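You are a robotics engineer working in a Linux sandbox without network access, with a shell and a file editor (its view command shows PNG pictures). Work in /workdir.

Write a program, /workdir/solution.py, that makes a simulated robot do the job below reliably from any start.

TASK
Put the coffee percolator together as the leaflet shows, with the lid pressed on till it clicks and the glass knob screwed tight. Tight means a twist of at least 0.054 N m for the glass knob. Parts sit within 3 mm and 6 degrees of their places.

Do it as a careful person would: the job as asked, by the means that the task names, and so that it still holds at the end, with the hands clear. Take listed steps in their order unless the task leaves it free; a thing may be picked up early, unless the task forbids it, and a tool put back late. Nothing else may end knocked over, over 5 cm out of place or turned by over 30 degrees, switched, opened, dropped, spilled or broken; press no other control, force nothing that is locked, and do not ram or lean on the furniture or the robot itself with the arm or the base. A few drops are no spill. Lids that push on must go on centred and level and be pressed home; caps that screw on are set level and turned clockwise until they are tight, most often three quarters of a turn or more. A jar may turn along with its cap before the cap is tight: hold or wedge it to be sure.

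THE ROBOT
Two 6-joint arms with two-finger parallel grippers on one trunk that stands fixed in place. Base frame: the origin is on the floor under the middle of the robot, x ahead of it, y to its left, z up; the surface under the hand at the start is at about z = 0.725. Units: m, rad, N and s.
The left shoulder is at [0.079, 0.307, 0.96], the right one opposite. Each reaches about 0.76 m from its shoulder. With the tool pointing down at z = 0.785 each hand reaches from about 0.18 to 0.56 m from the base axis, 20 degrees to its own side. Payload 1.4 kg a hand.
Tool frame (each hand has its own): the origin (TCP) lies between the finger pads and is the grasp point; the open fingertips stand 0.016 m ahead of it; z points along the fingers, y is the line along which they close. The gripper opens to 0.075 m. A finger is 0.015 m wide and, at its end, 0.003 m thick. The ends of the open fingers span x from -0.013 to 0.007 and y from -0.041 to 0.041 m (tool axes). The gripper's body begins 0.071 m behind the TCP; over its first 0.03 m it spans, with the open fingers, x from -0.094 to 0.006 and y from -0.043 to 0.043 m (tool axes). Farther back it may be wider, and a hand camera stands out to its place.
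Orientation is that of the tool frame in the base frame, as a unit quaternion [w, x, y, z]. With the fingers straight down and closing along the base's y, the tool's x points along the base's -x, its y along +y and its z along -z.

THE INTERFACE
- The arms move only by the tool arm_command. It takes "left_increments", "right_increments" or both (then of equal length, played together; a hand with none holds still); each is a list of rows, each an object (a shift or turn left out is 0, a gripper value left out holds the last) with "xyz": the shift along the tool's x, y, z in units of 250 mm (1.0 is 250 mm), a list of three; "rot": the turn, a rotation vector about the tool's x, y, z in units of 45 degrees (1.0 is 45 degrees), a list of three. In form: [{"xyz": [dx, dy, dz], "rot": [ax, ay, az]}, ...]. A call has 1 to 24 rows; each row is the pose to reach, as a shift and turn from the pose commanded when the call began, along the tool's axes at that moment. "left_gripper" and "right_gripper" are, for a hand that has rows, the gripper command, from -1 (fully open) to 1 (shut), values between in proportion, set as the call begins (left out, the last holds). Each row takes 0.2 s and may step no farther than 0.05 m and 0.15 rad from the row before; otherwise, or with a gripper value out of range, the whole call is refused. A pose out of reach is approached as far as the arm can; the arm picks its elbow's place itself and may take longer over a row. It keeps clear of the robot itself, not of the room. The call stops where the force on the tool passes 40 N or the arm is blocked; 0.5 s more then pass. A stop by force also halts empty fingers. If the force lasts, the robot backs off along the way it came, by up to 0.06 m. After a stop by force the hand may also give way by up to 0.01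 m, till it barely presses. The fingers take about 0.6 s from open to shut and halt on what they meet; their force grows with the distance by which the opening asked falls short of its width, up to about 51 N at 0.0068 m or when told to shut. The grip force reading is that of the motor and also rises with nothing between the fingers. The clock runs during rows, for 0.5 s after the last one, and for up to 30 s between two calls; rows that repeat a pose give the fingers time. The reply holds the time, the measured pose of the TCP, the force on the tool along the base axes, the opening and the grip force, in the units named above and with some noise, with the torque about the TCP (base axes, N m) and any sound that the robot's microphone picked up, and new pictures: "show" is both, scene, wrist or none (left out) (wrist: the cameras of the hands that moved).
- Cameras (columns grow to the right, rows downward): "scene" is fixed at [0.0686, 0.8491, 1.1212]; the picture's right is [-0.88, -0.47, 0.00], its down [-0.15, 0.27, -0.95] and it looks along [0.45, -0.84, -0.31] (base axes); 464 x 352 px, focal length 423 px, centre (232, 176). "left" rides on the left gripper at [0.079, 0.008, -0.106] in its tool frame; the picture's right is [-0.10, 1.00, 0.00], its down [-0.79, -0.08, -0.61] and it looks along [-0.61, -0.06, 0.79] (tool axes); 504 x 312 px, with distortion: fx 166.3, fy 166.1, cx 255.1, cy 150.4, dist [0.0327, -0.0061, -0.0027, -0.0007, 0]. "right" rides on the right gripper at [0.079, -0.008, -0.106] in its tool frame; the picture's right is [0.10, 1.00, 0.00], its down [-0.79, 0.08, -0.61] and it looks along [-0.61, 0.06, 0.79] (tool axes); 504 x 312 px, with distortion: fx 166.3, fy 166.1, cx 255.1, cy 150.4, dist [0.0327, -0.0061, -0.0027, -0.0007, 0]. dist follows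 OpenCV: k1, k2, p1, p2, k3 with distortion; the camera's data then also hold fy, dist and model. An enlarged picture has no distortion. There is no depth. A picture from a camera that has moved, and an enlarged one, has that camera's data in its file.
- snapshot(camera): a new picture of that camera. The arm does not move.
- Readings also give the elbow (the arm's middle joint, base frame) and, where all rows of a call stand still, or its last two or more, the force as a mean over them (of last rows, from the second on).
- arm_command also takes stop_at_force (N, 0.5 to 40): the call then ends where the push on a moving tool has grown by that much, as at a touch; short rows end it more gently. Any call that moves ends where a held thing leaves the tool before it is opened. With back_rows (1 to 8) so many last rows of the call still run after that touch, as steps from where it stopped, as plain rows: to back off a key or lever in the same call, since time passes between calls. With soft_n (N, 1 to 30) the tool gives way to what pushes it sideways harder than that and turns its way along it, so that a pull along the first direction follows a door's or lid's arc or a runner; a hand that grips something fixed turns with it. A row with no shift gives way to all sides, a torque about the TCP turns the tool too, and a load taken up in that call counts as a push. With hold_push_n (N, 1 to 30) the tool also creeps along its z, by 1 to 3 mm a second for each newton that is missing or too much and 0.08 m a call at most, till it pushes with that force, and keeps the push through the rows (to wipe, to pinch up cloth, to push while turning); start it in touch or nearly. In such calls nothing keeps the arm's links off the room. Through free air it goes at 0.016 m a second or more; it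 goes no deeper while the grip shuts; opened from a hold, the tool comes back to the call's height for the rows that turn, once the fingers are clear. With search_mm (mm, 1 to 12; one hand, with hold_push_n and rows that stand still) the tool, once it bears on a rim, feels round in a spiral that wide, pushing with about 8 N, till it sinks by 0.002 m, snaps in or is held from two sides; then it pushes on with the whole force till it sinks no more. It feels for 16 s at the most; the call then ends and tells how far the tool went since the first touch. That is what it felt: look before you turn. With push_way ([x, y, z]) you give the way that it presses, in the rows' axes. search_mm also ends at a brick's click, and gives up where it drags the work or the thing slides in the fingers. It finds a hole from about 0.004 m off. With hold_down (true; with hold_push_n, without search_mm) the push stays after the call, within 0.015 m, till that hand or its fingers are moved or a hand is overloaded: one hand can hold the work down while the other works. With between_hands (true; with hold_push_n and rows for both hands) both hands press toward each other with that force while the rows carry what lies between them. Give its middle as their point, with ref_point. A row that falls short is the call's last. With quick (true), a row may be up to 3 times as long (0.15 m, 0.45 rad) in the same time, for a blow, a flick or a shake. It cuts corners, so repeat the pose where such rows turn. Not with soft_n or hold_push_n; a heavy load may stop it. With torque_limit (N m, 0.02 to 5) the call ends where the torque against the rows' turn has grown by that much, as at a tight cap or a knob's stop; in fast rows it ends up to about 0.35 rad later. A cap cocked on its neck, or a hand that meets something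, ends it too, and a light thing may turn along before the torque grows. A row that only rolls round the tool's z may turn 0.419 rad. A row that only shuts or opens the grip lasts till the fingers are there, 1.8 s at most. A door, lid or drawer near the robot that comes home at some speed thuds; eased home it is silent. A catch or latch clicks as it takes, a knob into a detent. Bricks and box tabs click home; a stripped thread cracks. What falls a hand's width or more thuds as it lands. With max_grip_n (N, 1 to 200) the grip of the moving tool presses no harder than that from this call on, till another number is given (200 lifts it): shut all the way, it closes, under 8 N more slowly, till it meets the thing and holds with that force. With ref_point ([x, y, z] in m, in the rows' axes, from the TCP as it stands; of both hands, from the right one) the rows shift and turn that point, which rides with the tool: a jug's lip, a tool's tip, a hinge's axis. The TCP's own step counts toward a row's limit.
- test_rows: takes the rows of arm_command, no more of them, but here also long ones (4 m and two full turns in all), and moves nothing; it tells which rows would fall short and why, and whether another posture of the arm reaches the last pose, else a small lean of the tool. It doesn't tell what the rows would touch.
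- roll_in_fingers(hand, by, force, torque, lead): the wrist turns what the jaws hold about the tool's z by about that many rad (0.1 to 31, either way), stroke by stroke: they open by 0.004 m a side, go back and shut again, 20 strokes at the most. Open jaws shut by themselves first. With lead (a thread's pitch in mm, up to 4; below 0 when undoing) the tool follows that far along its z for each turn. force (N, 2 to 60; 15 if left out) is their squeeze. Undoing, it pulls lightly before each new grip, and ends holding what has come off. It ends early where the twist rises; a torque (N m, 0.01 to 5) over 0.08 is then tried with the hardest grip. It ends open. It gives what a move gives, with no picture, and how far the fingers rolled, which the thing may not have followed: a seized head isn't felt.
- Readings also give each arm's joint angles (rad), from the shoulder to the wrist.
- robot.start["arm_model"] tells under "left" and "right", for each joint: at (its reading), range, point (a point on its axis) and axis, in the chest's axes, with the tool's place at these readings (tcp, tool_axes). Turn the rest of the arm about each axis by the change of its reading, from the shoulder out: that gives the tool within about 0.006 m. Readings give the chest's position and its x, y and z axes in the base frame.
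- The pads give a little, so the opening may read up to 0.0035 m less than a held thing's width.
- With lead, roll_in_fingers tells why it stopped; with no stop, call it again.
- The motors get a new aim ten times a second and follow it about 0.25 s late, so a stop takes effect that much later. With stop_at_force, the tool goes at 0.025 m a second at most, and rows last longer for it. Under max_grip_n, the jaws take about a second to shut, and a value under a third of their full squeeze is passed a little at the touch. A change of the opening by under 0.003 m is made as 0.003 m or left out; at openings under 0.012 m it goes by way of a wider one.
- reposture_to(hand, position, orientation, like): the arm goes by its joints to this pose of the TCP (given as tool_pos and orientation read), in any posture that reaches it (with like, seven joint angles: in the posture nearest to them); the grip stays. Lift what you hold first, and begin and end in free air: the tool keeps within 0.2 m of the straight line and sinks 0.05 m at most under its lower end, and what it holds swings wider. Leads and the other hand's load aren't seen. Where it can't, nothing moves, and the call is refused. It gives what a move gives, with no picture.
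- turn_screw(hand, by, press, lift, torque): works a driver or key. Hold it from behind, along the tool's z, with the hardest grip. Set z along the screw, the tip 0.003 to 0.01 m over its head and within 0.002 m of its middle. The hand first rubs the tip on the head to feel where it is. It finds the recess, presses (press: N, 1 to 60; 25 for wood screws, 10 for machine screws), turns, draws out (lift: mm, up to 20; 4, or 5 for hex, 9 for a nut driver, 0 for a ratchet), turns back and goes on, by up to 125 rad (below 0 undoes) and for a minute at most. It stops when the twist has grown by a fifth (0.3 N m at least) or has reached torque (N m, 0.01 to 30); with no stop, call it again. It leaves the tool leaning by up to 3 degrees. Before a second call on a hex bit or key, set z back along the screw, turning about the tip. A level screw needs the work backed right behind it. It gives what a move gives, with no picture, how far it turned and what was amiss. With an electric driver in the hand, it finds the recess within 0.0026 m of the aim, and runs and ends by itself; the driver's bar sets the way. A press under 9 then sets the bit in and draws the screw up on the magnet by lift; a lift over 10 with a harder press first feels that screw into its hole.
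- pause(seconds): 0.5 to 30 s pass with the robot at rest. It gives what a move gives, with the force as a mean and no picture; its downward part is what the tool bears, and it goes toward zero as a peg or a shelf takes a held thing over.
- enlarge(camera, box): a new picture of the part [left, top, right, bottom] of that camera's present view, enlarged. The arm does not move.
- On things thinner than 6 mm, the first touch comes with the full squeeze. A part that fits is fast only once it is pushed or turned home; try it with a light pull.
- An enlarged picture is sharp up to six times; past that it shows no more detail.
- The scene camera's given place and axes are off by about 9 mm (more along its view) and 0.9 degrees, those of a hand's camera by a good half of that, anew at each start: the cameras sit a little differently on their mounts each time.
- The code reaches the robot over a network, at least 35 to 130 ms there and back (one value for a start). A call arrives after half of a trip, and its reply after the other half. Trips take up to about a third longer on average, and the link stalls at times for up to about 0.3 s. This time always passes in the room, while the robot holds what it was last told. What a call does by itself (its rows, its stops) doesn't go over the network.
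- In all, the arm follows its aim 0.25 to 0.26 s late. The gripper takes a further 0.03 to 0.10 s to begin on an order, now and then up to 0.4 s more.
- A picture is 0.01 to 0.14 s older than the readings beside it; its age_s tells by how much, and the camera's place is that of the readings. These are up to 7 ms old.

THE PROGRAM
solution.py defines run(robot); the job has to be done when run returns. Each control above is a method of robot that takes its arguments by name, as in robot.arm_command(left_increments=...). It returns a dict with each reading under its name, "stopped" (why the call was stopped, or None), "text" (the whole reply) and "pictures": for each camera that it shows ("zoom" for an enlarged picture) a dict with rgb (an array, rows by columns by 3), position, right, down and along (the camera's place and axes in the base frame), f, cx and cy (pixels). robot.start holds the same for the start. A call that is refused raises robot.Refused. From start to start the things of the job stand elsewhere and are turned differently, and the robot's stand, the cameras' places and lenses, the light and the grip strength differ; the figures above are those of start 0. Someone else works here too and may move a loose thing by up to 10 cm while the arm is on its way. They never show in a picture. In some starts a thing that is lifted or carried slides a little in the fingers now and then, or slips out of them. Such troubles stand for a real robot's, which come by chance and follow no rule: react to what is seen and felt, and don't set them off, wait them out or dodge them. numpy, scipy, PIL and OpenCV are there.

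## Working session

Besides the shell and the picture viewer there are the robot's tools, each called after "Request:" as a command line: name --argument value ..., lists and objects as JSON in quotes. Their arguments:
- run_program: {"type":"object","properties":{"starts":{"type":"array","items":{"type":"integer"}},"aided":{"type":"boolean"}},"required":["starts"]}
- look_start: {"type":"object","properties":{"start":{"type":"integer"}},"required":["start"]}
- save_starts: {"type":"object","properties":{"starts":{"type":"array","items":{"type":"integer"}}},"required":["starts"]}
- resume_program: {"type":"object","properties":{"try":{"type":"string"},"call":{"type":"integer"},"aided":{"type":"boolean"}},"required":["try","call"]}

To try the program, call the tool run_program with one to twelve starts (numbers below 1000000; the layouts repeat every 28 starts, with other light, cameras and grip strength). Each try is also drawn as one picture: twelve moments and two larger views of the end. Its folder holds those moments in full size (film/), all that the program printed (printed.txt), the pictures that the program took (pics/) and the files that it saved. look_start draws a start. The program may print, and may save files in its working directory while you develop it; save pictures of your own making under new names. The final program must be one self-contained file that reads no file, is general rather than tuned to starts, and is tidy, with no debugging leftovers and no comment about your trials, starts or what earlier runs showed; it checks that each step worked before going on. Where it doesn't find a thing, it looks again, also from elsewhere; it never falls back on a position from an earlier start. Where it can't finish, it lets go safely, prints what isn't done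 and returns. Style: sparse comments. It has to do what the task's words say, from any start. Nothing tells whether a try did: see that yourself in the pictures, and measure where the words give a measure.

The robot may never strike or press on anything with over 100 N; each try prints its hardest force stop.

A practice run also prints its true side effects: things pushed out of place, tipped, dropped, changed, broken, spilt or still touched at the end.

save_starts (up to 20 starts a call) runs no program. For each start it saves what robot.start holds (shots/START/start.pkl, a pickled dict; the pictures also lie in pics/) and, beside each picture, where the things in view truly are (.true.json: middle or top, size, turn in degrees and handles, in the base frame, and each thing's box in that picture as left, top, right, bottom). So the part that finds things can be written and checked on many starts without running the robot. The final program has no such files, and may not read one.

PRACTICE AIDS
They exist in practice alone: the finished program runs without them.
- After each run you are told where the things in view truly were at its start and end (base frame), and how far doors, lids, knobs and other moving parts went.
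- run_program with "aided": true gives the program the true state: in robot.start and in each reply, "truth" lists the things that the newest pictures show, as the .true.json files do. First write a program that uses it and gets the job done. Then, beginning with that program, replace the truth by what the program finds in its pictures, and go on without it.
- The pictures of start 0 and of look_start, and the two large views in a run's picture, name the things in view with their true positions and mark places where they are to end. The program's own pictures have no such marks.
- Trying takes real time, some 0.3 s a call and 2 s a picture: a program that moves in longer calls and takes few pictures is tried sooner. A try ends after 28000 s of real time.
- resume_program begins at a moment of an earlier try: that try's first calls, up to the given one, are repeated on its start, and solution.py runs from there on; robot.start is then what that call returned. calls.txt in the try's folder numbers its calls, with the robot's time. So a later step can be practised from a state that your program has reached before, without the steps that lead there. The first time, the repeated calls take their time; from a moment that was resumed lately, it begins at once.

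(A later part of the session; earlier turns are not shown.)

View /workdir/v/a.png

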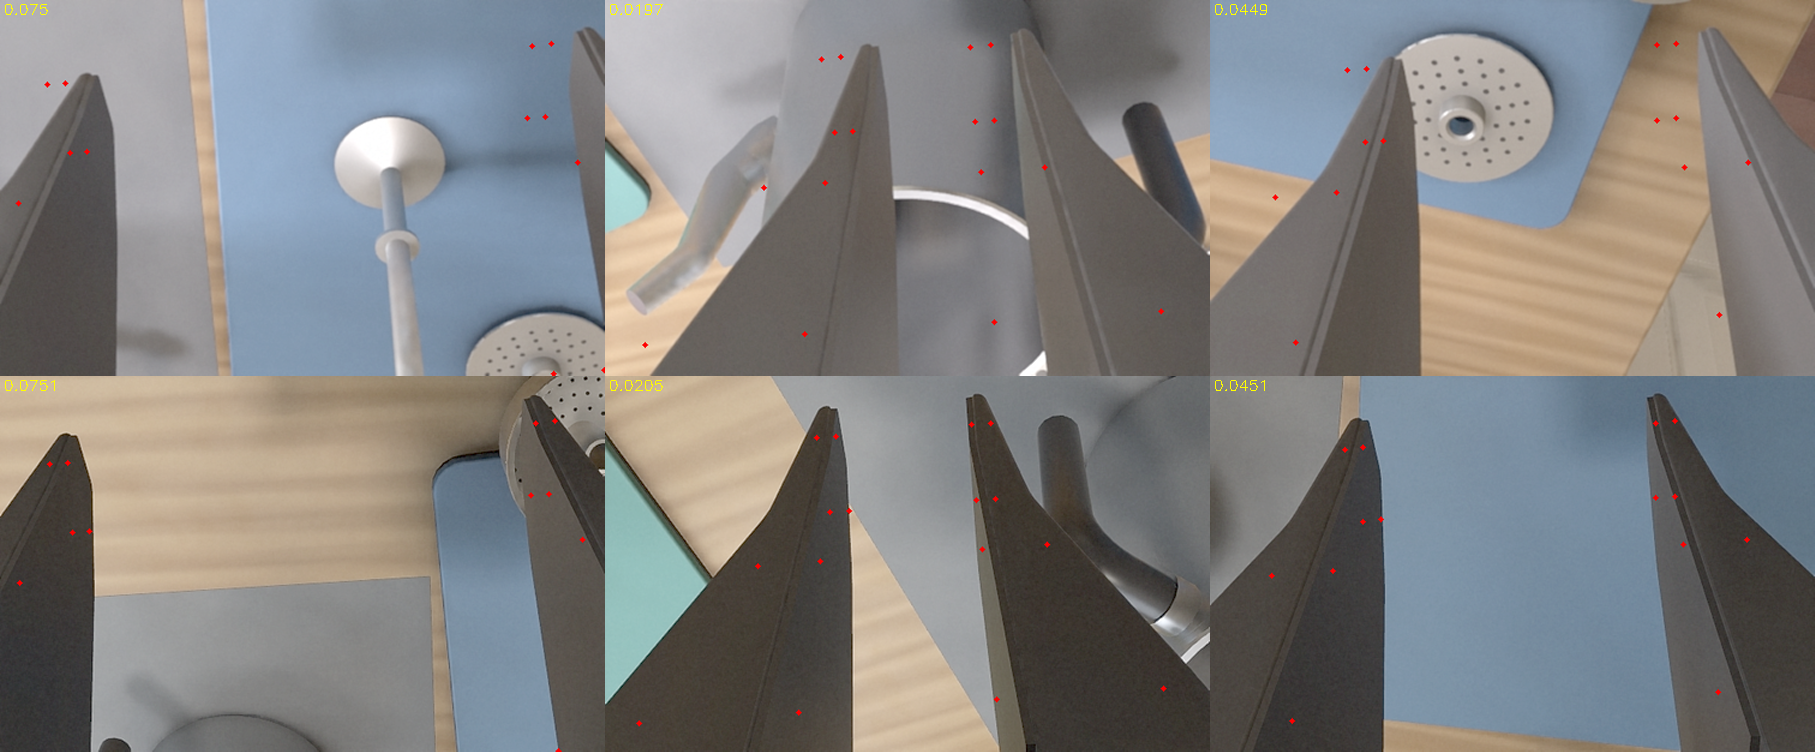

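```bash
cd /workdir; ls; ls src runs; wc -l src/*.py x_*.py
```

```text
__pycache__
build.sh
core.py
mont.py
pics
runs
shots
solution.py
src
start0
tr.py
v
x_ba.py
x_ba2.py
x_ba3.py
x_collect.py
x_data.py
x_dev.py
x_lib.py
x_side.py
x_t1.py
runs:
002_start0
003_start0
004_start0
004_start2
004_start5
005_start0
006_start2
007_start1
007_start11
007_start12
007_start13
007_start28
007_start3
007_start30
007_start4
007_start6
007_start7
007_start8
007_start9
008_start6
008_start9

src:
a_base.py
b_view.py
c1_fit.py
c2_parts.py
d_arm.py
  143 src/a_base.py
  160 src/b_view.py
  198 src/c1_fit.py
   19 src/c2_parts.py
  122 src/d_arm.py
   48 x_ba.py
   43 x_ba2.py
   40 x_ba3.py
   37 x_collect.py
   29 x_data.py
   23 x_dev.py
   95 x_lib.py
   12 x_side.py
   10 x_t1.py
  979 total
```

```bash
cd /workdir; cat src/a_base.py src/b_view.py
```

```text
"""Assemble a coffee percolator: stem, spring, basket, filter disc, spreader plate, lid, knob."""
from collections import namedtuple

import cv2
import numpy as np
from scipy.spatial.transform import Rotation

cv2.setNumThreads(1)
MM = 1e-3
TABLE = 0.725
BOARD = TABLE + 8 * MM
UP = np.array([0.0, 0.0, 1.0])
HANDS = ("left", "right")

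Pose = namedtuple("Pose", "p R")


class Trouble(Exception):
    """A step did not work."""


# ---------------------------------------------------------------- geometry

def norm(v):
    return np.linalg.norm(v, axis=-1)


def unit(v):
    return v / np.maximum(norm(v), 1e-12)[..., None]


def turn(rotvec):
    return Rotation.from_rotvec(rotvec).as_matrix()


def rotvec(R):
    return Rotation.from_matrix(R).as_rotvec()


def angle(a, b):
    return np.degrees(np.arctan2(norm(np.cross(a, b)), np.sum(a * b, -1)))


def frame(axis):
    """The least rotation that takes the vertical to this axis."""
    side = np.cross(UP, axis)
    return turn((unit(side) if norm(side) > 1e-9 else np.array([1.0, 0, 0])) * np.radians(angle(UP, axis)))


def compose(a, b):
    return Pose(a.p + a.R @ b.p, a.R @ b.R)


def invert(a):
    return Pose(-a.p @ a.R, a.R.T)


def shifted(a, by):
    return Pose(a.p + by, a.R)


def tool_axes(heading, pitch, roll=0.0):
    """Fingers down, leaning away from the robot by pitch (degrees), in the plane of this heading (rad)."""
    return turn(UP * heading) @ turn([0, np.radians(180 - pitch), 0]) @ turn(UP * np.radians(roll))


# ---------------------------------------------------------------- kinematics

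SHOULDER = {"left": np.array([0.06, 0.3, 0.96]), "right": np.array([0.06, -0.3, 0.96])}
OFFSET, UPPER, FORE, CRANK, WRIST = 0.02, 0.264, 0.2522, 0.2402, 0.074
HAND = np.array([0.0443, 0.0, 0.1662])
LOW = np.array([-1.7, -1.2, 0.3, -1.536, 0.1, -2.059])
HIGH = np.array([1.7, 2.059, 2.7, 1.536, 3.04, 2.059])


def heading(hand, p):
    return np.arctan2(p[1] - SHOULDER[hand][1], p[0] - SHOULDER[hand][0])


def forward(hand, q):
    out, side = np.array([np.cos(q[0]), np.sin(q[0]), 0]), np.array([-np.sin(q[0]), np.cos(q[0]), 0])
    upper, fore, wrist = (out * np.sin(t) + UP * np.cos(t) for t in (q[1], q[1] + q[2] - CRANK, q[1] + q[2] + q[3]))
    z = wrist * np.sin(q[4]) - side * np.cos(q[4])
    x = np.cross(side, wrist)
    x = x * np.cos(q[5]) + np.cross(z, x) * np.sin(q[5])
    R = np.stack([x, np.cross(z, x), z], 1)
    return Pose(SHOULDER[hand] + OFFSET * out + UPPER * upper + FORE * fore + WRIST * wrist + R @ HAND, R)


def inverse(hand, pose):
    """Joint angles for one pose or a stack of poses; out of reach, the elbow comes out straight."""
    p, R = pose
    w, z = p - R @ HAND - SHOULDER[hand], R[..., 2]
    yaw = np.arctan2(w[..., 1], w[..., 0])
    out = np.stack([np.cos(yaw), np.sin(yaw), 0 * yaw], -1)
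    side = np.cross(UP, out)
    t = np.arctan2(np.sum(z * out, -1), z[..., 2]) % (2 * np.pi)
    r, h = np.sum(w * out, -1) - OFFSET - WRIST * np.sin(t), w[..., 2] - WRIST * np.cos(t)
    bend = np.arccos(np.clip((r * r + h * h - UPPER ** 2 - FORE ** 2) / (2 * UPPER * FORE), -1, 1))
    lift = np.arctan2(r, h) - np.arctan2(FORE * np.sin(bend), UPPER + FORE * np.cos(bend))
    x = unit(np.cross(side, z))
    roll = np.arctan2(np.sum(np.cross(x, R[..., 0]) * z, -1), np.sum(x * R[..., 0], -1))
    swing = np.arccos(np.clip(-np.sum(z * side, -1), -1, 1))
    return np.stack([yaw, lift, bend + CRANK, t - lift - bend - CRANK, swing, roll], -1)


def joint_margin(q):
    return np.minimum(q - LOW, HIGH - q).min(-1)


def sag(q):
    """Lever arms of the hand's weight about the three pitch joints."""
    wrist = 0.12 * np.sin(q[1] + q[2] + q[3])
    elbow = wrist + FORE * np.sin(q[1] + q[2] - CRANK)
    return np.array([0, elbow + UPPER * np.sin(q[1]), elbow, wrist, 0, 0])


class Calibration:
    """How one arm and its camera truly lie: joint offsets, sag, the camera's turn and shift on its mount."""
    MEAN = np.r_[np.zeros(6), 0.04, 0.025, 0.06, np.zeros(6)]
    SPREAD = np.r_[0.02, 0.015, 0.015, 0.04, 0.03, 0.03, [0.015] * 3, [0.006] * 3, [0.003] * 3]

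    def __init__(self, hand, mount):
        self.hand, self.given_mount, self.values = hand, mount, self.MEAN.copy()

    def error(self, q):
        return self.values[:6] + np.r_[0, self.values[6:9], 0, 0] * sag(q)

    def true(self, read):
        q = inverse(self.hand, read)
        return compose(forward(self.hand, q + self.error(q)), compose(invert(forward(self.hand, q)), read))

    def joints(self, true):
        q = inverse(self.hand, true)
        return q - self.error(q - self.error(q))

    def mount(self):
        """The camera in the tool frame; its turn is taken about the fingertips, which it sees."""
        R = turn(self.values[9:12])
        return compose(Pose(self.values[12:] + TIP - R @ TIP, R), self.given_mount)


TIP = np.array([0.0, 0.0, 0.016])


# ---------------------------------------------------------------- pictures

def camera_pose(picture):
    u, _, v = np.linalg.svd(np.stack([picture[k] for k in ("right", "down", "along")], 1))
    return Pose(np.array(picture["position"], float), u @ v)


class View:
    """A hand camera's picture, placed by the arm's calibration."""

    def __init__(self, picture, calibration, gap):
        self.rgb, self.calibration, self.gap = picture["rgb"], calibration, gap
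        self.f = np.array([picture["f"], picture.get("fy", picture["f"])])
        self.centre = np.array([picture["cx"], picture["cy"]]) - 0.5
        self.dist = picture.get("dist")
        self.size = np.array(self.rgb.shape[1::-1])
        self.read = compose(camera_pose(picture), invert(calibration.given_mount))
        self.smoothed = {}
        self.place()

    def place(self):
        self.tool = self.calibration.true(self.read)
        self.p, self.R = compose(self.tool, self.calibration.mount())

    def project(self, points):
        c = (points - self.p) @ self.R
        xy = np.clip(c[..., :2] / np.maximum(c[..., 2:], 1e-4), -2.2, 2.2)
        if self.dist is not None:
            k1, k2, p1, p2, _ = self.dist
            x, y = xy[..., 0], xy[..., 1]
            r = x * x + y * y
            g = 1 + k1 * r + k2 * r * r
            xy = np.stack([x * g + 2 * p1 * x * y + p2 * (r + 2 * x * x),
                           y * g + p1 * (r + 2 * y * y) + 2 * p2 * x * y], -1)
        return xy * self.f + self.centre

    def contains(self, uv, margin=2):
        return ((uv >= margin) & (uv < self.size - 1 - margin)).all(-1)

    def pixel(self, point):
        """The width that one pixel covers at this point."""
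        return (point - self.p) @ self.R[:, 2] / self.f[0]

    def tones(self, sigma):
        sigma = round(sigma, 1)
        if sigma not in self.smoothed:
            self.smoothed = dict(list(self.smoothed.items())[-4:])
            self.smoothed[sigma] = cv2.GaussianBlur(np.log(self.rgb.astype(np.float32) + 20), (0, 0), sigma)
        return self.smoothed[sigma]

    def unblocked(self):
        """A mask of the pixels that the hand does not cover."""
        mask = np.full(self.rgb.shape[:2], 255, np.uint8)
        for piece in hand_pieces(self.gap):
            uv = self.project(self.tool.p + piece @ self.tool.R.T)
            cv2.fillConvexPoly(mask, cv2.convexHull(uv.astype(np.int32)), 0)
        return cv2.erode(mask, np.ones((9, 9), np.uint8), borderValue=0)


def sample(image, uv, mode=cv2.INTER_LINEAR):
    uv = uv.astype(np.float32)
    return cv2.remap(image, uv[..., 0], uv[..., 1], mode)


# Sections through a finger: place along the tool's z, far edge, near edge, thickness.
FINGER = MM * np.array([[16, -8, 6, 3], [-14, -37, 6, 8], [-40, -62, 7, 17], [-60, -96, 7, 23], [-71, -96, 7, 23]])


def hand_pieces(gap):
    """The fingers and the gripper's body as convex pieces in the tool frame."""
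    pieces = [np.array([[x, side * (gap / 2 + y), z] for z, far, near, thick in FINGER[k:k + 2]
                        for x in (far, near) for y in (0, thick)])
              for side in (-1, 1) for k in range(len(FINGER) - 1)]
    return pieces + [np.array([[x, y, z] for x in (-0.094, 0.008) for y in (-0.05, 0.05) for z in (-0.068, -0.13)])]


class Map:
    """A level grid onto which pictures are laid."""

    def __init__(self, low, high, step):
        self.low, self.step = np.array(low), step
        self.xy = np.stack(np.meshgrid(*(np.arange(a, b, step) for a, b in zip(low, high)), indexing="ij"), -1)

    def points(self, z):
        return np.dstack([self.xy, np.full(self.xy.shape[:2], z)])

    def lay(self, view, z):
        uv = view.project(self.points(z))
        return sample(view.rgb, uv, cv2.INTER_CUBIC), sample(view.unblocked(), uv, cv2.INTER_NEAREST) > 0

    def place(self, columns_rows):
        return self.low + np.asarray(columns_rows)[..., ::-1] * self.step


# ---------------------------------------------------------------- calibration from the table's texture

def table_features(view):
    grid = Map(view.p[:2] - [0.25, 0.45], view.p[:2] + [0.5, 0.45], 1.2 * MM)
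    rgb, seen = grid.lay(view, TABLE)
    seen &= norm(grid.points(TABLE) - view.p) < 0.6
    grey = cv2.cvtColor(rgb, cv2.COLOR_RGB2GRAY)
    grey = cv2.convertScaleAbs(grey, alpha=120 / max(np.median(grey[seen]), 10))
    keys, marks = cv2.SIFT_create(900, contrastThreshold=0.008, edgeThreshold=15).detectAndCompute(
        grey, cv2.erode(seen.astype(np.uint8), np.ones((9, 9), np.uint8)))
    if len(keys) < 12:
        return None
    xy = grid.place([k.pt for k in keys])
    return xy, unit((np.c_[xy, np.full(len(xy), TABLE)] - view.p) @ view.R), marks


def match_features(a, b):
    pairs = np.array([(m.queryIdx, m.trainIdx) for m, n in cv2.BFMatcher().knnMatch(a[2], b[2], k=2)
                      if m.distance < 0.8 * n.distance and norm(a[0][m.queryIdx] - b[0][m.trainIdx]) < 0.08])
    if len(pairs) < 12:
        return []
    _, good = cv2.findHomography(a[0][pairs[:, 0]], b[0][pairs[:, 1]], cv2.RANSAC, 3 * MM)
    if good is None or good.sum() < 12:
        return []
    pairs = pairs[good[:, 0] > 0]
    return [(a[1][i], b[1][j]) for i, j in pairs[::len(pairs) // 50 + 1]]


def calibrate(views, calibrations):
    """Set the arms' errors so that all pictures agree on the table top. Returns the misfit that is left."""
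    features = [table_features(v) for v in views]
    matches = [(i, j, a, b) for i in range(len(views)) for j in range(i) if features[i] and features[j]
               for a, b in match_features(features[i], features[j])]
    if len(matches) < 200:
        return np.inf
    first, second, ray_a, ray_b = (np.array(column) for column in zip(*matches))
    mean, spread = np.array([c.values for c in calibrations]), np.tile(Calibration.SPREAD, (len(calibrations), 1))
    spread[:, 12:] = 0.2 * MM

    def misfit(x):
        for c, values in zip(calibrations, mean + spread * x.reshape(mean.shape)):
            c.values = values
        for v in views:
            v.place()
        p, R = np.array([v.p for v in views]), np.array([v.R for v in views])
        spots, ranges = [], 0
        for index, ray in ((first, ray_a), (second, ray_b)):
            d = np.einsum("nij,nj->ni", R[index], ray)
            t = (TABLE - p[index, 2]) / d[:, 2]
            spots.append((p[index] + d * t[:, None])[:, :2])
            ranges = ranges + t
        slip = (spots[0] - spots[1]) * (0.7 / ranges)[:, None] / MM
        # A feature above the table slips along this way only, so the two ways are weighed apart.
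        way = unit((p[first, :2] - spots[0]) / (p[first, 2:] - TABLE) - (p[second, :2] - spots[0]) / (p[second, 2:] - TABLE))
        return np.r_[np.sum(slip * way, 1), slip[:, 0] * way[:, 1] - slip[:, 1] * way[:, 0]]

    x = np.zeros(mean.size)
    for k in range(14):
        r = misfit(x)
        if k % 4 == 0:
            J = np.stack([(misfit(x + 0.01 * e) - r) / 0.01 for e in np.eye(len(x))], 1)
        w = 0.03 / (1 + (r / max(0.7, 20 * 0.65 ** k)) ** 2)
        x -= np.linalg.solve(J.T @ (J * w[:, None]) + np.eye(len(x)), J.T @ (w * r) + x)
    return np.median(np.abs(misfit(x))) * MM
```

```bash
cd /workdir; cat src/c1_fit.py src/c2_parts.py src/d_arm.py
```

```text
# ---------------------------------------------------------------- fitting round parts to edges

class Shape:
    """A solid of revolution (mm): its section, the circles that show as edges, the walls that show in outline."""
    GRAIN = 0.25 * MM

    def __init__(self, name, section, circles, walls, blur=0.0, clear=False):
        self.name, self.blur, self.clear = name, blur * MM, clear
        self.section, self.circles, self.walls = (np.array(v, float) * MM for v in (section, circles, walls))
        self.radius, self.height = self.section.max(0)
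        self.solid = np.zeros((int(self.height / self.GRAIN) + 3, int(self.radius / self.GRAIN) + 3), np.uint8)
        cv2.fillPoly(self.solid, [np.round(self.section / self.GRAIN + [0, 1]).astype(np.int32)], 1)

    def inside(self, local):
        r, z = np.hypot(local[..., 0], local[..., 1]) / self.GRAIN + 0.5, local[..., 2] / self.GRAIN + 1.5
        rows, columns = self.solid.shape
        return self.solid[np.clip(z, 0, rows - 1).astype(int), np.minimum(r, columns - 1).astype(int)] > 0

    def edges(self, eye):
        """Points, tangents and outward nudges of all edges as seen from this point, in the shape's frame."""
        points, tangents, nudges = [], [], []
        for r, z in self.circles:
            a = np.linspace(0, 2 * np.pi, int(12 + 1500 * r), endpoint=False)
            points.append(np.c_[r * np.cos(a), r * np.sin(a), z + 0 * a])
            tangents.append(np.c_[-np.sin(a), np.cos(a), 0 * a])
            nudges.append(np.zeros((len(a), 3)))
        for r0, z0, r1, z1 in self.walls:
            c = (r0 + (r1 - r0) * (eye[2] - z0) / (z1 - z0)) / max(norm(eye[:2]), 1e-6)
            for side in (-1, 1) if abs(c) < 0.95 else ():
                a = np.arctan2(eye[1], eye[0]) + side * np.arccos(c)
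                out = np.array([np.cos(a), np.sin(a), 0])
                foot, top = r0 * out + z0 * UP, r1 * out + z1 * UP
                n = int(np.clip(norm(top - foot) / (2.5 * MM), 4, 24))
                points.append(foot + (top - foot) * ((np.arange(n) + 0.5) / n)[:, None])
                tangents.append(np.tile(unit(top - foot), (n, 1)))
                nudges.append(np.tile(0.5 * MM * out, (n, 1)))
        return np.vstack(points), np.vstack(tangents), np.vstack(nudges)


class Body:
    """A shape at a place: p is the middle of its foot."""

    def __init__(self, shape, p, axis=UP, score=0.0):
        self.shape, self.p, self.axis, self.score = shape, np.array(p, float), unit(np.array(axis, float)), score
        self.R = frame(self.axis)

    def at(self, height):
        return self.p + height * self.axis

    @property
    def middle(self):
        return self.at(self.shape.height / 2)

    @property
    def top(self):
        return self.at(self.shape.height)

    @property
    def tilt(self):
        return angle(self.axis, UP)

    def moved(self, motion):
        return Body(self.shape, motion.p + motion.R @ self.p, motion.R @ self.axis, self.score)

    def inside(self, points):
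        return self.shape.inside((points - self.p) @ self.R)

    def hull(self):
        a = np.linspace(0, 2 * np.pi, 16, endpoint=False)
        return self.p + np.vstack([np.c_[r * np.cos(a), r * np.sin(a), z + 0 * a] for r, z in self.shape.section]) @ self.R.T

    def outline(self, view, others=(), hidden=True):
        """The edge points that this view can show, with their tangents."""
        points, tangents, nudges = (v @ self.R.T for v in self.shape.edges((view.p - self.p) @ self.R))
        points = points + self.p
        if not hidden:
            return points, tangents
        rays = (points + nudges)[:, None] + unit(view.p - points)[:, None] * np.arange(MM, 0.11, 0.6 * MM)[:, None]
        blocked = in_fingers((rays[:, ::3] - view.tool.p) @ view.tool.R, view.gap, 1.2 * MM).any(1)
        for body in (*others, self):
            if not body.shape.clear:
                blocked |= body.inside(rays).sum(1) > 1
        return points[~blocked], tangents[~blocked]


def in_fingers(local, gap, room):
    x, y, z = local[..., 0], np.abs(local[..., 1]) - gap / 2, local[..., 2]
    far, near, thick = (np.interp(-z, -FINGER[:, 0], FINGER[:, k]) for k in (1, 2, 3))
    return (z < FINGER[0, 0] + room) & (x > far - room) & (x < near + room) & (y > -room) & (y < thick + room)


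def normals(view, points, tangents):
    uv = view.project(points)
    along = unit(view.project(points + 1e-4 * tangents) - uv)
    return uv, along[:, ::-1] * [1, -1]


def edge_field(view, sigma):
    """Edge directions as doubled angles, with a strength that levels off."""
    tones = view.tones(sigma)
    gx, gy = (cv2.Sobel(tones, cv2.CV_32F, dx, 1 - dx, scale=sigma / 8) for dx in (1, 0))
    xx, yy, xy = (gx * gx).mean(2), (gy * gy).mean(2), (gx * gy).mean(2)
    return np.dstack([xx - yy, 2 * xy]) / (xx + yy + 0.03 ** 2)[..., None]


def sweep(view, field, points, tangents, shifts):
    """How well the outline lies on edges after each shift, and what share of it is in the picture."""
    keep = slice(None, None, len(points) // 130 + 1)
    points, tangents = points[keep], tangents[keep]
    n = normals(view, points, tangents)[1]
    doubled = np.c_[n[:, 0] ** 2 - n[:, 1] ** 2, 2 * n[:, 0] * n[:, 1]]
    uv = view.project(points + shifts[:, None])
    return (sample(field, uv) * doubled).sum(2).mean(1)


def find_edges(view, points, tangents, reach, sigma):
    """For each point: its normal, the offset (px) to the best edge along it, and that edge's strength."""
    uv, n = normals(view, points, tangents)
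    step = sigma / 2
    s = np.arange(-int(reach / step) - 3, int(reach / step) + 4) * step
    tones = view.tones(0.8 * sigma)
    strip = sum(sample(tones, (uv + n[:, ::-1] * [t, -t] * sigma)[:, None] + n[:, None] * s[:, None]) for t in (-2, 0, 2)) / 3
    slope = np.sqrt(((strip[:, 2:] - strip[:, :-2]) ** 2).mean(2))
    before, here, after = slope[:, :-2], slope[:, 1:-1], slope[:, 2:]
    strength = here ** 2 / (here ** 2 + 0.03 ** 2) * ((here >= before) & (here > after))
    s = s[2:-2]
    k = np.arange(len(uv)), (strength * here ** 0.2 * np.exp(-(s / reach) ** 2)).argmax(1)
    offset = s[k[1]] + step * np.clip((before[k] - after[k]) / np.minimum(2 * (before[k] - 2 * here[k] + after[k]), -1e-9), -0.5, 0.5)
    return uv, n, offset, strength[k] * view.contains(uv, 3)


def refine(body, views, spread, reach=3 * MM, others=(), prior=None):
    """Pull a body onto the edges in the views. spread: how far it may lie from the prior, in x, y, z and tilt."""
    prior = prior or body
    pivot = body.shape.height / 2
    weights = 1 / np.array([*spread[:3], np.radians(spread[3]), np.radians(spread[3])]) ** 2
    for width in reach * np.array([1, 0.7, 0.45, 0.3, 0.15, 0, 0]):
        H, g, found, total = np.diag(weights), np.zeros(5), 0.0, 0
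        data = []
        for view in views:
            points, tangents = body.outline(view, others)
            if len(points) < 8:
                continue
            pixel = view.pixel(body.middle)
            fine = max(1.0, body.shape.blur / pixel)
            span = max(width / pixel, 2.2 * fine)
            uv, n, offset, strength = find_edges(view, points, tangents, span, max(1.0, span / 5))
            motions = [*np.eye(3), *(np.cross(e, points - body.at(pivot)) for e in body.R.T[:2])]
            J = np.stack([((view.project(points + 1e-5 * m) - uv) * n).sum(1) / 1e-5 for m in motions], 1)
            data.append((J, offset, strength, span))
            found += (strength * np.exp(-(offset / (1.5 * fine)) ** 2)).sum()
            total += max(view.contains(uv, 3).sum(), 0.6 * len(uv))
        if not data:
            return Body(body.shape, body.p, body.axis)
        off = np.r_[body.at(pivot) - prior.at(pivot), np.cross(prior.axis, body.axis) @ body.R[:, :2]]
        x = np.zeros(5)
        for _ in range(4):
            H, g = np.diag(weights), -weights * off
            for J, offset, strength, span in data:
                w = 0.3 * strength / ((0.3 * span) ** 2 + (offset - J @ x) ** 2)
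                H, g = H + J.T @ (J * w[:, None]), g + J.T @ (w * offset)
            x = np.linalg.solve(H, g)
        axis = turn(body.R[:, :2] @ x[3:]) @ body.axis
        body = Body(body.shape, body.at(pivot) + x[:3] - pivot * axis, axis, found / total)
    return body


def peaks(scores, places, apart, count):
    chosen = []
    for k in np.argsort(-scores)[:400]:
        if all(norm(places[k] - places[j]) > apart for j in chosen):
            chosen.append(k)
            if len(chosen) == count:
                break
    return chosen


def grid(reach, step):
    axes = [np.arange(-int(r / step), int(r / step) + 1) * step for r in reach]
    return np.stack(np.meshgrid(*axes, indexing="ij"), -1).reshape(-1, 3)


def locate(guesses, views, reach, spread, others=(), starts=3):
    """The best fit near any of these guesses, searched so far along x, y and z."""
    step = max(max(reach) / 14, 0.8 * MM)
    shifts = grid(reach, step)
    fields = [edge_field(v, max(1.0, 0.6 * step / v.pixel(guesses[0].middle))) for v in views]
    options = []
    for guess in guesses:
        outlines = [guess.outline(v, others) for v in views]
        scores = sum((sweep(v, f, *o, shifts) for v, f, o in zip(views, fields, outlines) if len(o[0]) > 8), 0 * shifts[:, 0])
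        options += [(scores[k], guess, shifts[k]) for k in peaks(scores, shifts, 2.5 * step, starts)]
    options.sort(key=lambda option: -option[0])
    fits = [refine(Body(guess.shape, guess.p + shift, guess.axis), views, spread, max(1.5 * step, guess.shape.radius / 10), others, guess)
            for _, guess, shift in options[:starts + len(guesses) // 6]]
    return max(fits, key=lambda body: body.score)


# ---------------------------------------------------------------- the parts

POT = Shape("pot", [(0, 0), (52, 0), (47.5, 132), (48.5, 132), (48.5, 135), (45, 135), (49.5, 5), (0, 5)],
            [(48.5, 135), (45, 135), (52, 0)], [(52, 2, 47.5, 130)])
STEM = Shape("pump stem", [(0, 0), (24, 0), (24, 2.5), (4, 10), (4, 53), (8, 53), (8, 55), (4, 55), (4, 138), (3.2, 142), (0, 142)],
             [(24, 0), (24, 2.5), (8, 55), (3.2, 142)], [(4, 12, 4, 52), (4, 57, 4, 137)])
SPRING = Shape("spring", [(6.5, 0), (8, 0), (8, 16), (6.5, 16)], [(8, 15.3), (6.5, 15.3), (8, 0.7)], [(8, 1, 8, 15)], blur=0.3)
BASKET = Shape("basket", [(4.8, 0), (35, 0), (35, 40), (33, 40), (33, 2), (7, 2), (7, 34), (4.8, 34)],
               [(35, 40), (33, 40), (35, 0), (6.2, 34), (4.8, 34)], [(35, 1, 35, 39)])
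DISC = Shape("filter disc", [(9.5, 0), (27.5, 0), (27.5, 1.5), (12.5, 1.5), (12.5, 11), (9.5, 11)],
             [(27.5, 1), (12.5, 1.5), (12.5, 11), (9.5, 11)], [(12.5, 2, 12.5, 10)])
PLATE = Shape("spreader plate", [(5.5, 0), (31, 0), (31, 4), (37, 4), (37, 6), (9, 6), (9, 18), (5.5, 18)],
              [(37, 5.5), (9, 18), (5.5, 17), (9, 6)], [(9, 7, 9, 17)])
LID = Shape("lid", [(10, 0), (44, 0), (44, 7), (49, 7), (49, 9), (14, 21), (14, 33), (10, 33)],
            [(49, 8), (14, 33), (10.5, 33), (14, 21)], [(14, 22, 14, 32)])
KNOB = Shape("glass knob", [(0, 0), (10, 0), (10, 8), (15.4, 8), (14.5, 23), (7, 31), (0, 31)],
             [(10, 0), (10, 8), (15.4, 8), (14, 24)], [(15.4, 9, 14.5, 22)], blur=0.5, clear=True)


# ---------------------------------------------------------------- motion

OPEN = 0.075


class Arm:
    """One arm, moved in true poses."""

    def __init__(self, rig, hand):
        self.rig, self.hand = rig, hand
        picture = rig.reply["pictures"][hand]
        self.calibration = Calibration(hand, compose(invert(self.read()), camera_pose(picture)))
        self.lens = picture

    def reading(self, name):
        return self.rig.reply[f"{self.hand}_{name}"]

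    def read(self):
        w, x, y, z = self.reading("orientation")
        return Pose(np.array(self.reading("tool_pos"), float), Rotation.from_quat([x, y, z, w]).as_matrix())

    def pose(self):
        return self.calibration.true(self.read())

    def gap(self):
        return self.reading("finger_gap")

    def rows(self, path):
        """Rows that lead from the present reading through these joint angles."""
        here = invert(self.read())
        steps = [compose(here, forward(self.hand, q)) for q in path]
        return [{"xyz": (s.p / 0.25).tolist(), "rot": (rotvec(s.R) / (np.pi / 4)).tolist()} for s in steps]

    def follow(self, path, **options):
        for k in range(0, len(path), 24):
            reply = self.rig.call("arm_command", **{f"{self.hand}_increments": self.rows(path[k:k + 24])}, **options)
            if reply["stopped"]:
                return reply["stopped"]
        return None

    def joint_path(self, goal, step=0.03):
        a, b = inverse(self.hand, self.read()), self.calibration.joints(goal)
        poses = [forward(self.hand, q) for q in np.linspace(a, b, 9)]
        rate = max(max(norm(v.p - u.p) / step, norm(rotvec(u.R.T @ v.R)) / 0.11) for u, v in zip(poses, poses[1:]))
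        return list(np.linspace(a, b, int(8 * rate) + 2)[1:]) + [b]

    def straight_path(self, goal, step):
        p, R = self.pose()
        spin = rotvec(R.T @ goal.R)
        n = int(max(norm(goal.p - p) / step, norm(spin) / 0.1)) + 1
        return [self.calibration.joints(Pose(p + (goal.p - p) * k / n, R @ turn(spin * k / n))) for k in range(1, n + 1)]

    def move(self, goal, step=0.02, **options):
        return self.follow(self.straight_path(goal, step), **options)

    def settle(self, goal, tolerance=0.4 * MM, tries=6):
        for _ in range(tries):
            if norm(self.pose().p - goal.p) < tolerance or self.move(goal):
                break

    def grip(self, gap, force=200):
        command = float(np.clip(1 - 2 * gap / OPEN, -1, 1))
        self.rig.call("arm_command", **{f"{self.hand}_increments": [{}] * 6, f"{self.hand}_gripper": command},
                      max_grip_n=force)

    def view(self, picture):
        return View(picture, self.calibration, self.gap())

    def snapshot(self):
        return self.view(self.rig.call("snapshot", camera=self.hand)["pictures"][self.hand])

    def zoom(self, points, room=0.0):
        """An enlarged picture that holds these points, with some room around them."""
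        wide = self.view(self.lens)
        wide.read = self.read()
        wide.place()
        points = np.atleast_2d(points)
        uv, pad = wide.project(points), room / wide.pixel(points.mean(0))
        low, high = np.clip(uv.min(0) - pad, 0, wide.size), np.clip(uv.max(0) + pad, 0, wide.size)
        half = wide.size / 2 * np.clip(((high - low) / wide.size).max(), 1 / 6, 1)
        middle = np.clip((low + high) / 2, half, wide.size - half)
        box = [int(round(v)) for v in (*(middle - half), *(middle + half))]
        return self.view(self.rig.call("enlarge", camera=self.hand, box=box)["pictures"]["zoom"])


class Rig:
    """The robot with its latest readings."""

    def __init__(self, robot):
        self.robot, self.reply = robot, robot.start
        self.arms = {hand: Arm(self, hand) for hand in HANDS}

    def call(self, name, **arguments):
        reply = getattr(self.robot, name)(**arguments)
        if "left_tool_pos" in reply:
            self.reply = reply
        return reply

    def move_both(self, goals):
        for _ in range(4):
            paths = {hand: self.arms[hand].joint_path(goal) for hand, goal in goals.items()}
            n = max(len(path) for path in paths.values())
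            rows = {f"{hand}_increments": self.arms[hand].rows((path + path[-1:] * n)[:min(n, 24)])
                    for hand, path in paths.items()}
            if self.call("arm_command", **rows)["stopped"]:
                raise Trouble("an arm was stopped on its way")
            if n <= 24:
                return


# Where the hands look from: reach, bearing toward the middle (degrees), height, pitch, roll.
SURVEY = [(0.22, 0, 0.95, -8, 0), (0.24, -30, 0.94, 10, 55), (0.36, -20, 0.94, -3, 0), (0.46, -8, 0.95, 14, -35),
          (0.40, 2, 1.00, 12, 0), (0.45, 12, 0.94, 10, 35), (0.35, 16, 0.94, -3, 0), (0.27, 18, 0.95, 20, -55)]


def survey_pose(hand, reach, bearing, height, pitch, roll):
    side = 1 if hand == "left" else -1
    way = np.radians(bearing) * side
    p = np.r_[SHOULDER[hand][:2] + reach * np.array([np.cos(way), np.sin(way)]), height]
    return Pose(p, tool_axes(way, pitch, roll * side))
```

```bash
cd /workdir; cat x_dev.py x_data.py x_t1.py x_collect.py x_side.py mont.py build.sh
```

```text
import sys,pickle,time,signal; sys.path.insert(0,'/workdir')
import numpy as np
np.set_printoptions(precision=4,suppress=True,linewidth=200)
class Rec:
    """wraps the robot, logs all calls to log.pkl (appending)"""
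    def __init__(s,robot,limit=900):
        def boom(*a): raise SystemError('WATCHDOG')
        signal.signal(signal.SIGALRM,boom); signal.setitimer(signal.ITIMER_REAL,limit,5)
        s.r=robot; s.start=robot.start; s.Refused=robot.Refused; s.f=open('log.pkl','wb'); s.n=0; s.truth={}; s.tag=''
        s.put('start',{},robot.start)
    def put(s,n,k,r):
        for t in r.get('truth') or []: s.truth[t['name']]=t
        pickle.dump((n,k,dict(r),s.tag),s.f); s.f.flush()
    def __getattr__(s,n):
        def f(**k):
            r=getattr(s.r,n)(**k); s.n+=1; s.put(n,k,r); return r
        return f
def load(run):
    f=open(run+'/log.pkl','rb'); L=[]
    while True:
        try: L.append(pickle.load(f))
        except Exception: return L
NAMES={'pot':'percolator pot','stem':'pump stem','spring':'basket spring','basket':'grounds basket','disc':'filter disc','plate':'spreader plate','lid':'percolator lid','knob':'glass knob'}
from x_dev import *
from core import *
import glob,os
from mont import mont
RUNS=[f'runs/007_start{s}' for s in (28,1,30,3,4,6,7,8,9,11,12,13)]
class Fake:
    def __init__(s,st): s.start=st
def dataset(run,cal='cal.pkl'):
    L=load(run); rig=Rig(Fake(L[0][2])); out=[]; truth={}
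    if cal and os.path.exists(run+'/'+cal):
        for h,v in pickle.load(open(run+'/'+cal,'rb')).items(): rig.arms[h].calibration.values=v
    for n,k,r,tag in L:
        for t in r.get('truth') or []: truth[t['name']]=t
        if 'left_tool_pos' in r: rig.reply=r
        if n in('snapshot','enlarge') and k['camera']!='scene':
            h=k['camera']; v=rig.arms[h].view(r['pictures']['zoom' if n=='enlarge' else h]); v.tag=tag; v.hand=h
            v.truth={s:truth.get(l) for s,l in NAMES.items()}; out.append(v)
    return rig,out
SH=dict(pot=POT,stem=STEM,spring=SPRING,basket=BASKET,disc=DISC,plate=PLATE,lid=LID,knob=KNOB)
def draw(v,bodies,scale=1.,gain=True,others=()):
    im=v.rgb[...,::-1].copy()
    if gain: im=(255*(im/255.)**.7).astype(np.uint8)
    im=cv2.resize(im,None,fx=scale,fy=scale,interpolation=cv2.INTER_CUBIC)
    for b in bodies:
        for u in (v.project(b.outline(v,others)[0])+.5)*scale-.5: cv2.circle(im,(int(u[0]*16),int(u[1]*16)),16,(0,0,255),-1,cv2.LINE_AA,4)
    return im
def tbody(n,T):
    s=SH[n]; ax=-UP if T['tilt']>170 else UP
    return Body(s,np.array(T['centre'])-ax*s.height/2,ax)
from x_data import *
ims=[];lab=[]
for r in ('runs/007_start9',):
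    for v in dataset(r)[1]:
        n=v.tag[:-1]
        if n in SH:
            t=time.time(); g=tbody(n,v.truth[n]); b=locate([g],[v],(.02,.02,0),(.02,.02,.005,15))
            print(v.tag,(b.middle-g.middle)*1000,round(b.tilt,1),round(b.score,2),round(time.time()-t,2))
            ims.append(draw(v,[b])); lab.append(v.tag)
mont(ims,4,'v/a.png',1,lab)
from x_dev import *
from core import *
def run(robot):
    robot=Rec(robot); rig=Rig(robot); A=rig.arms; views=[]
    for k,s in enumerate(SURVEY):
        rig.move_both({h:survey_pose(h,*s) for h in HANDS})
        robot.tag='survey'; views+=[A[h].snapshot() for h in HANDS]
        if k in (0,2,6):
            robot.tag='finger'
            for h in HANDS:
                A[h].grip({0:.075,2:.02,6:.045}[k]); t=A[h].pose(); g=A[h].gap()/2
                A[h].zoom(t.p+np.array([[0,g,.016],[0,-g,.016],[-.02,0,-.01]])@t.R.T,.012)
                A[h].grip(.075)
    t=time.time(); print('cal',calibrate(views,[A[h].calibration for h in HANDS]),time.time()-t)
    pickle.dump({h:A[h].calibration.values for h in HANDS},open('cal.pkl','wb'))
    for h,n,size in (('left','pot',.06),('left','stem',.075),('left','basket',.05),('left','plate',.05),('right','lid',.06),('right','disc',.04),('right','spring',.025),('right','knob',.03)):
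        T=robot.truth[NAMES[n]]; c=np.array(T['centre']); a=A[h]; way=heading(h,c); d=np.array([np.cos(way),np.sin(way),0])
        top=T['foot_top_z'][1]
        if n=='pot': c[2]=.85
        for j,(back,up,pit) in enumerate(((.0,.13,5),(.02,.045,22))):
            p=np.r_[c[:2],max(top+up,.92 if (h=='left' and j==0) else 0)]-d*back
            if n=='stem' and T['tilt']<30: p[2]=.92; p-=d*.03*(1-j)
            if n in('basket','plate') and j==1 and robot.truth['pump stem']['tilt']<30:
                s=np.array(robot.truth['pump stem']['centre']); 
                if min(norm((s-p+d*k)[:2]) for k in (-.05,0,.06,.12))<.085: p[2]=.905
            while True:
                ok=[t for t in range(pit,44) if joint_margin(a.calibration.joints(Pose(p,tool_axes(way,t))))>.06]
                if ok: break
                p=p-d*.01
            g=Pose(p,tool_axes(way,ok[0])); robot.tag=f'{n}{j}'
            if j==0:
                cur=a.pose()
                if cur.p[2]<.9: a.move(Pose(np.r_[cur.p[:2]-.04*unit((cur.p-SHOULDER[h])[:2]),.92],cur.R))
                hi=Pose(np.r_[p[:2]-d[:2]*.03,max(p[2],.92)],tool_axes(way,max(ok[0],15))); a.follow(a.joint_path(hi))
            st=a.move(g); a.settle(g,.001,2)
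            if st: print(n,st)
            a.zoom(c,size)
from x_dev import *
import x_lib
def run(robot):
    robot=Rec(robot,100); S=robot.start['pictures']['scene']
    for n,l in NAMES.items():
        T=robot.truth[l]; P=np.array(T['centre']); u,v=x_lib.proj(S,P); s=max(T['size'][1:])*.65+.008
        s=max(30,s*S['f']/((P-S['position'])@S['along'])); a=s*464/352
        u=np.clip(u,a,464-a); v=np.clip(v,s,352-s); robot.tag=n
        robot.enlarge(camera='scene',box=[int(u-a),int(v-s),int(u+a),int(v+s)])
    signal.setitimer(signal.ITIMER_REAL,1,5); t=time.time()
    for k in range(10**9):
        if time.time()-t>10: print('no watchdog'); break
import sys,cv2,numpy as np
def mont(ims,cols,out,scale=1.0,labels=None):
    ims=[cv2.imread(i) if isinstance(i,str) else i for i in ims]
    ims=[cv2.resize(i,None,fx=scale,fy=scale,interpolation=cv2.INTER_CUBIC if scale>1 else cv2.INTER_AREA) for i in ims]
    h=max(i.shape[0] for i in ims);w=max(i.shape[1] for i in ims)
    rows=(len(ims)+cols-1)//cols
    M=np.zeros((rows*h,cols*w,3),np.uint8)
    for k,i in enumerate(ims):
        if labels: cv2.putText(i,str(labels[k]),(3,14),0,0.5,(0,255,255),1)
        M[k//cols*h:k//cols*h+i.shape[0],k%cols*w:k%cols*w+i.shape[1]]=i
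    cv2.imwrite(out,M)
if __name__=='__main__':
    out,cols,scale=sys.argv[1],int(sys.argv[2]),float(sys.argv[3])
    fs=sys.argv[4:]
    mont(fs,cols,out,scale,[f.split('/')[-1][:-4] if 'shots' not in f else f.split('/')[1] for f in fs])
cd /workdir; cat src/*.py > core.py
```

```bash
cd /workdir; ls runs/008_start6/pics runs/008_start9/pics runs/002_start0/pics | head -80; python3 mont.py v/a.png 4 1 runs/008_start9/pics/*zoom*.png;  python3 mont.py v/b.png 4 1 runs/008_start6/pics/*zoom*.png
```

```text
runs/002_start0/pics:
000_left.json
000_left.png
000_right.json
000_right.png
000_scene.json
000_scene.png
001_zoom.json
001_zoom.png
002_zoom.json
002_zoom.png
003_zoom.json
003_zoom.png
004_zoom.json
004_zoom.png
005_zoom.json
005_zoom.png
006_zoom.json
006_zoom.png
007_zoom.json
007_zoom.png
008_zoom.json
008_zoom.png
009_zoom.json
009_zoom.png
010_zoom.json
010_zoom.png

runs/008_start6/pics:
000_left.json
000_left.png
000_right.json
000_right.png
000_scene.json
000_scene.png
001_zoom.json
001_zoom.png
002_zoom.json
002_zoom.png
003_zoom.json
003_zoom.png
004_zoom.json
004_zoom.png
005_zoom.json
005_zoom.png
006_zoom.json
006_zoom.png
007_zoom.json
007_zoom.png
008_zoom.json
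008_zoom.png

runs/008_start9/pics:
000_left.json
000_left.png
000_right.json
000_right.png
000_scene.json
000_scene.png
001_zoom.json
001_zoom.png
002_zoom.json
002_zoom.png
003_zoom.json
003_zoom.png
004_zoom.json
004_zoom.png
005_zoom.json
005_zoom.png
006_zoom.json
006_zoom.png
007_zoom.json
007_zoom.png
008_zoom.json
008_zoom.png
```

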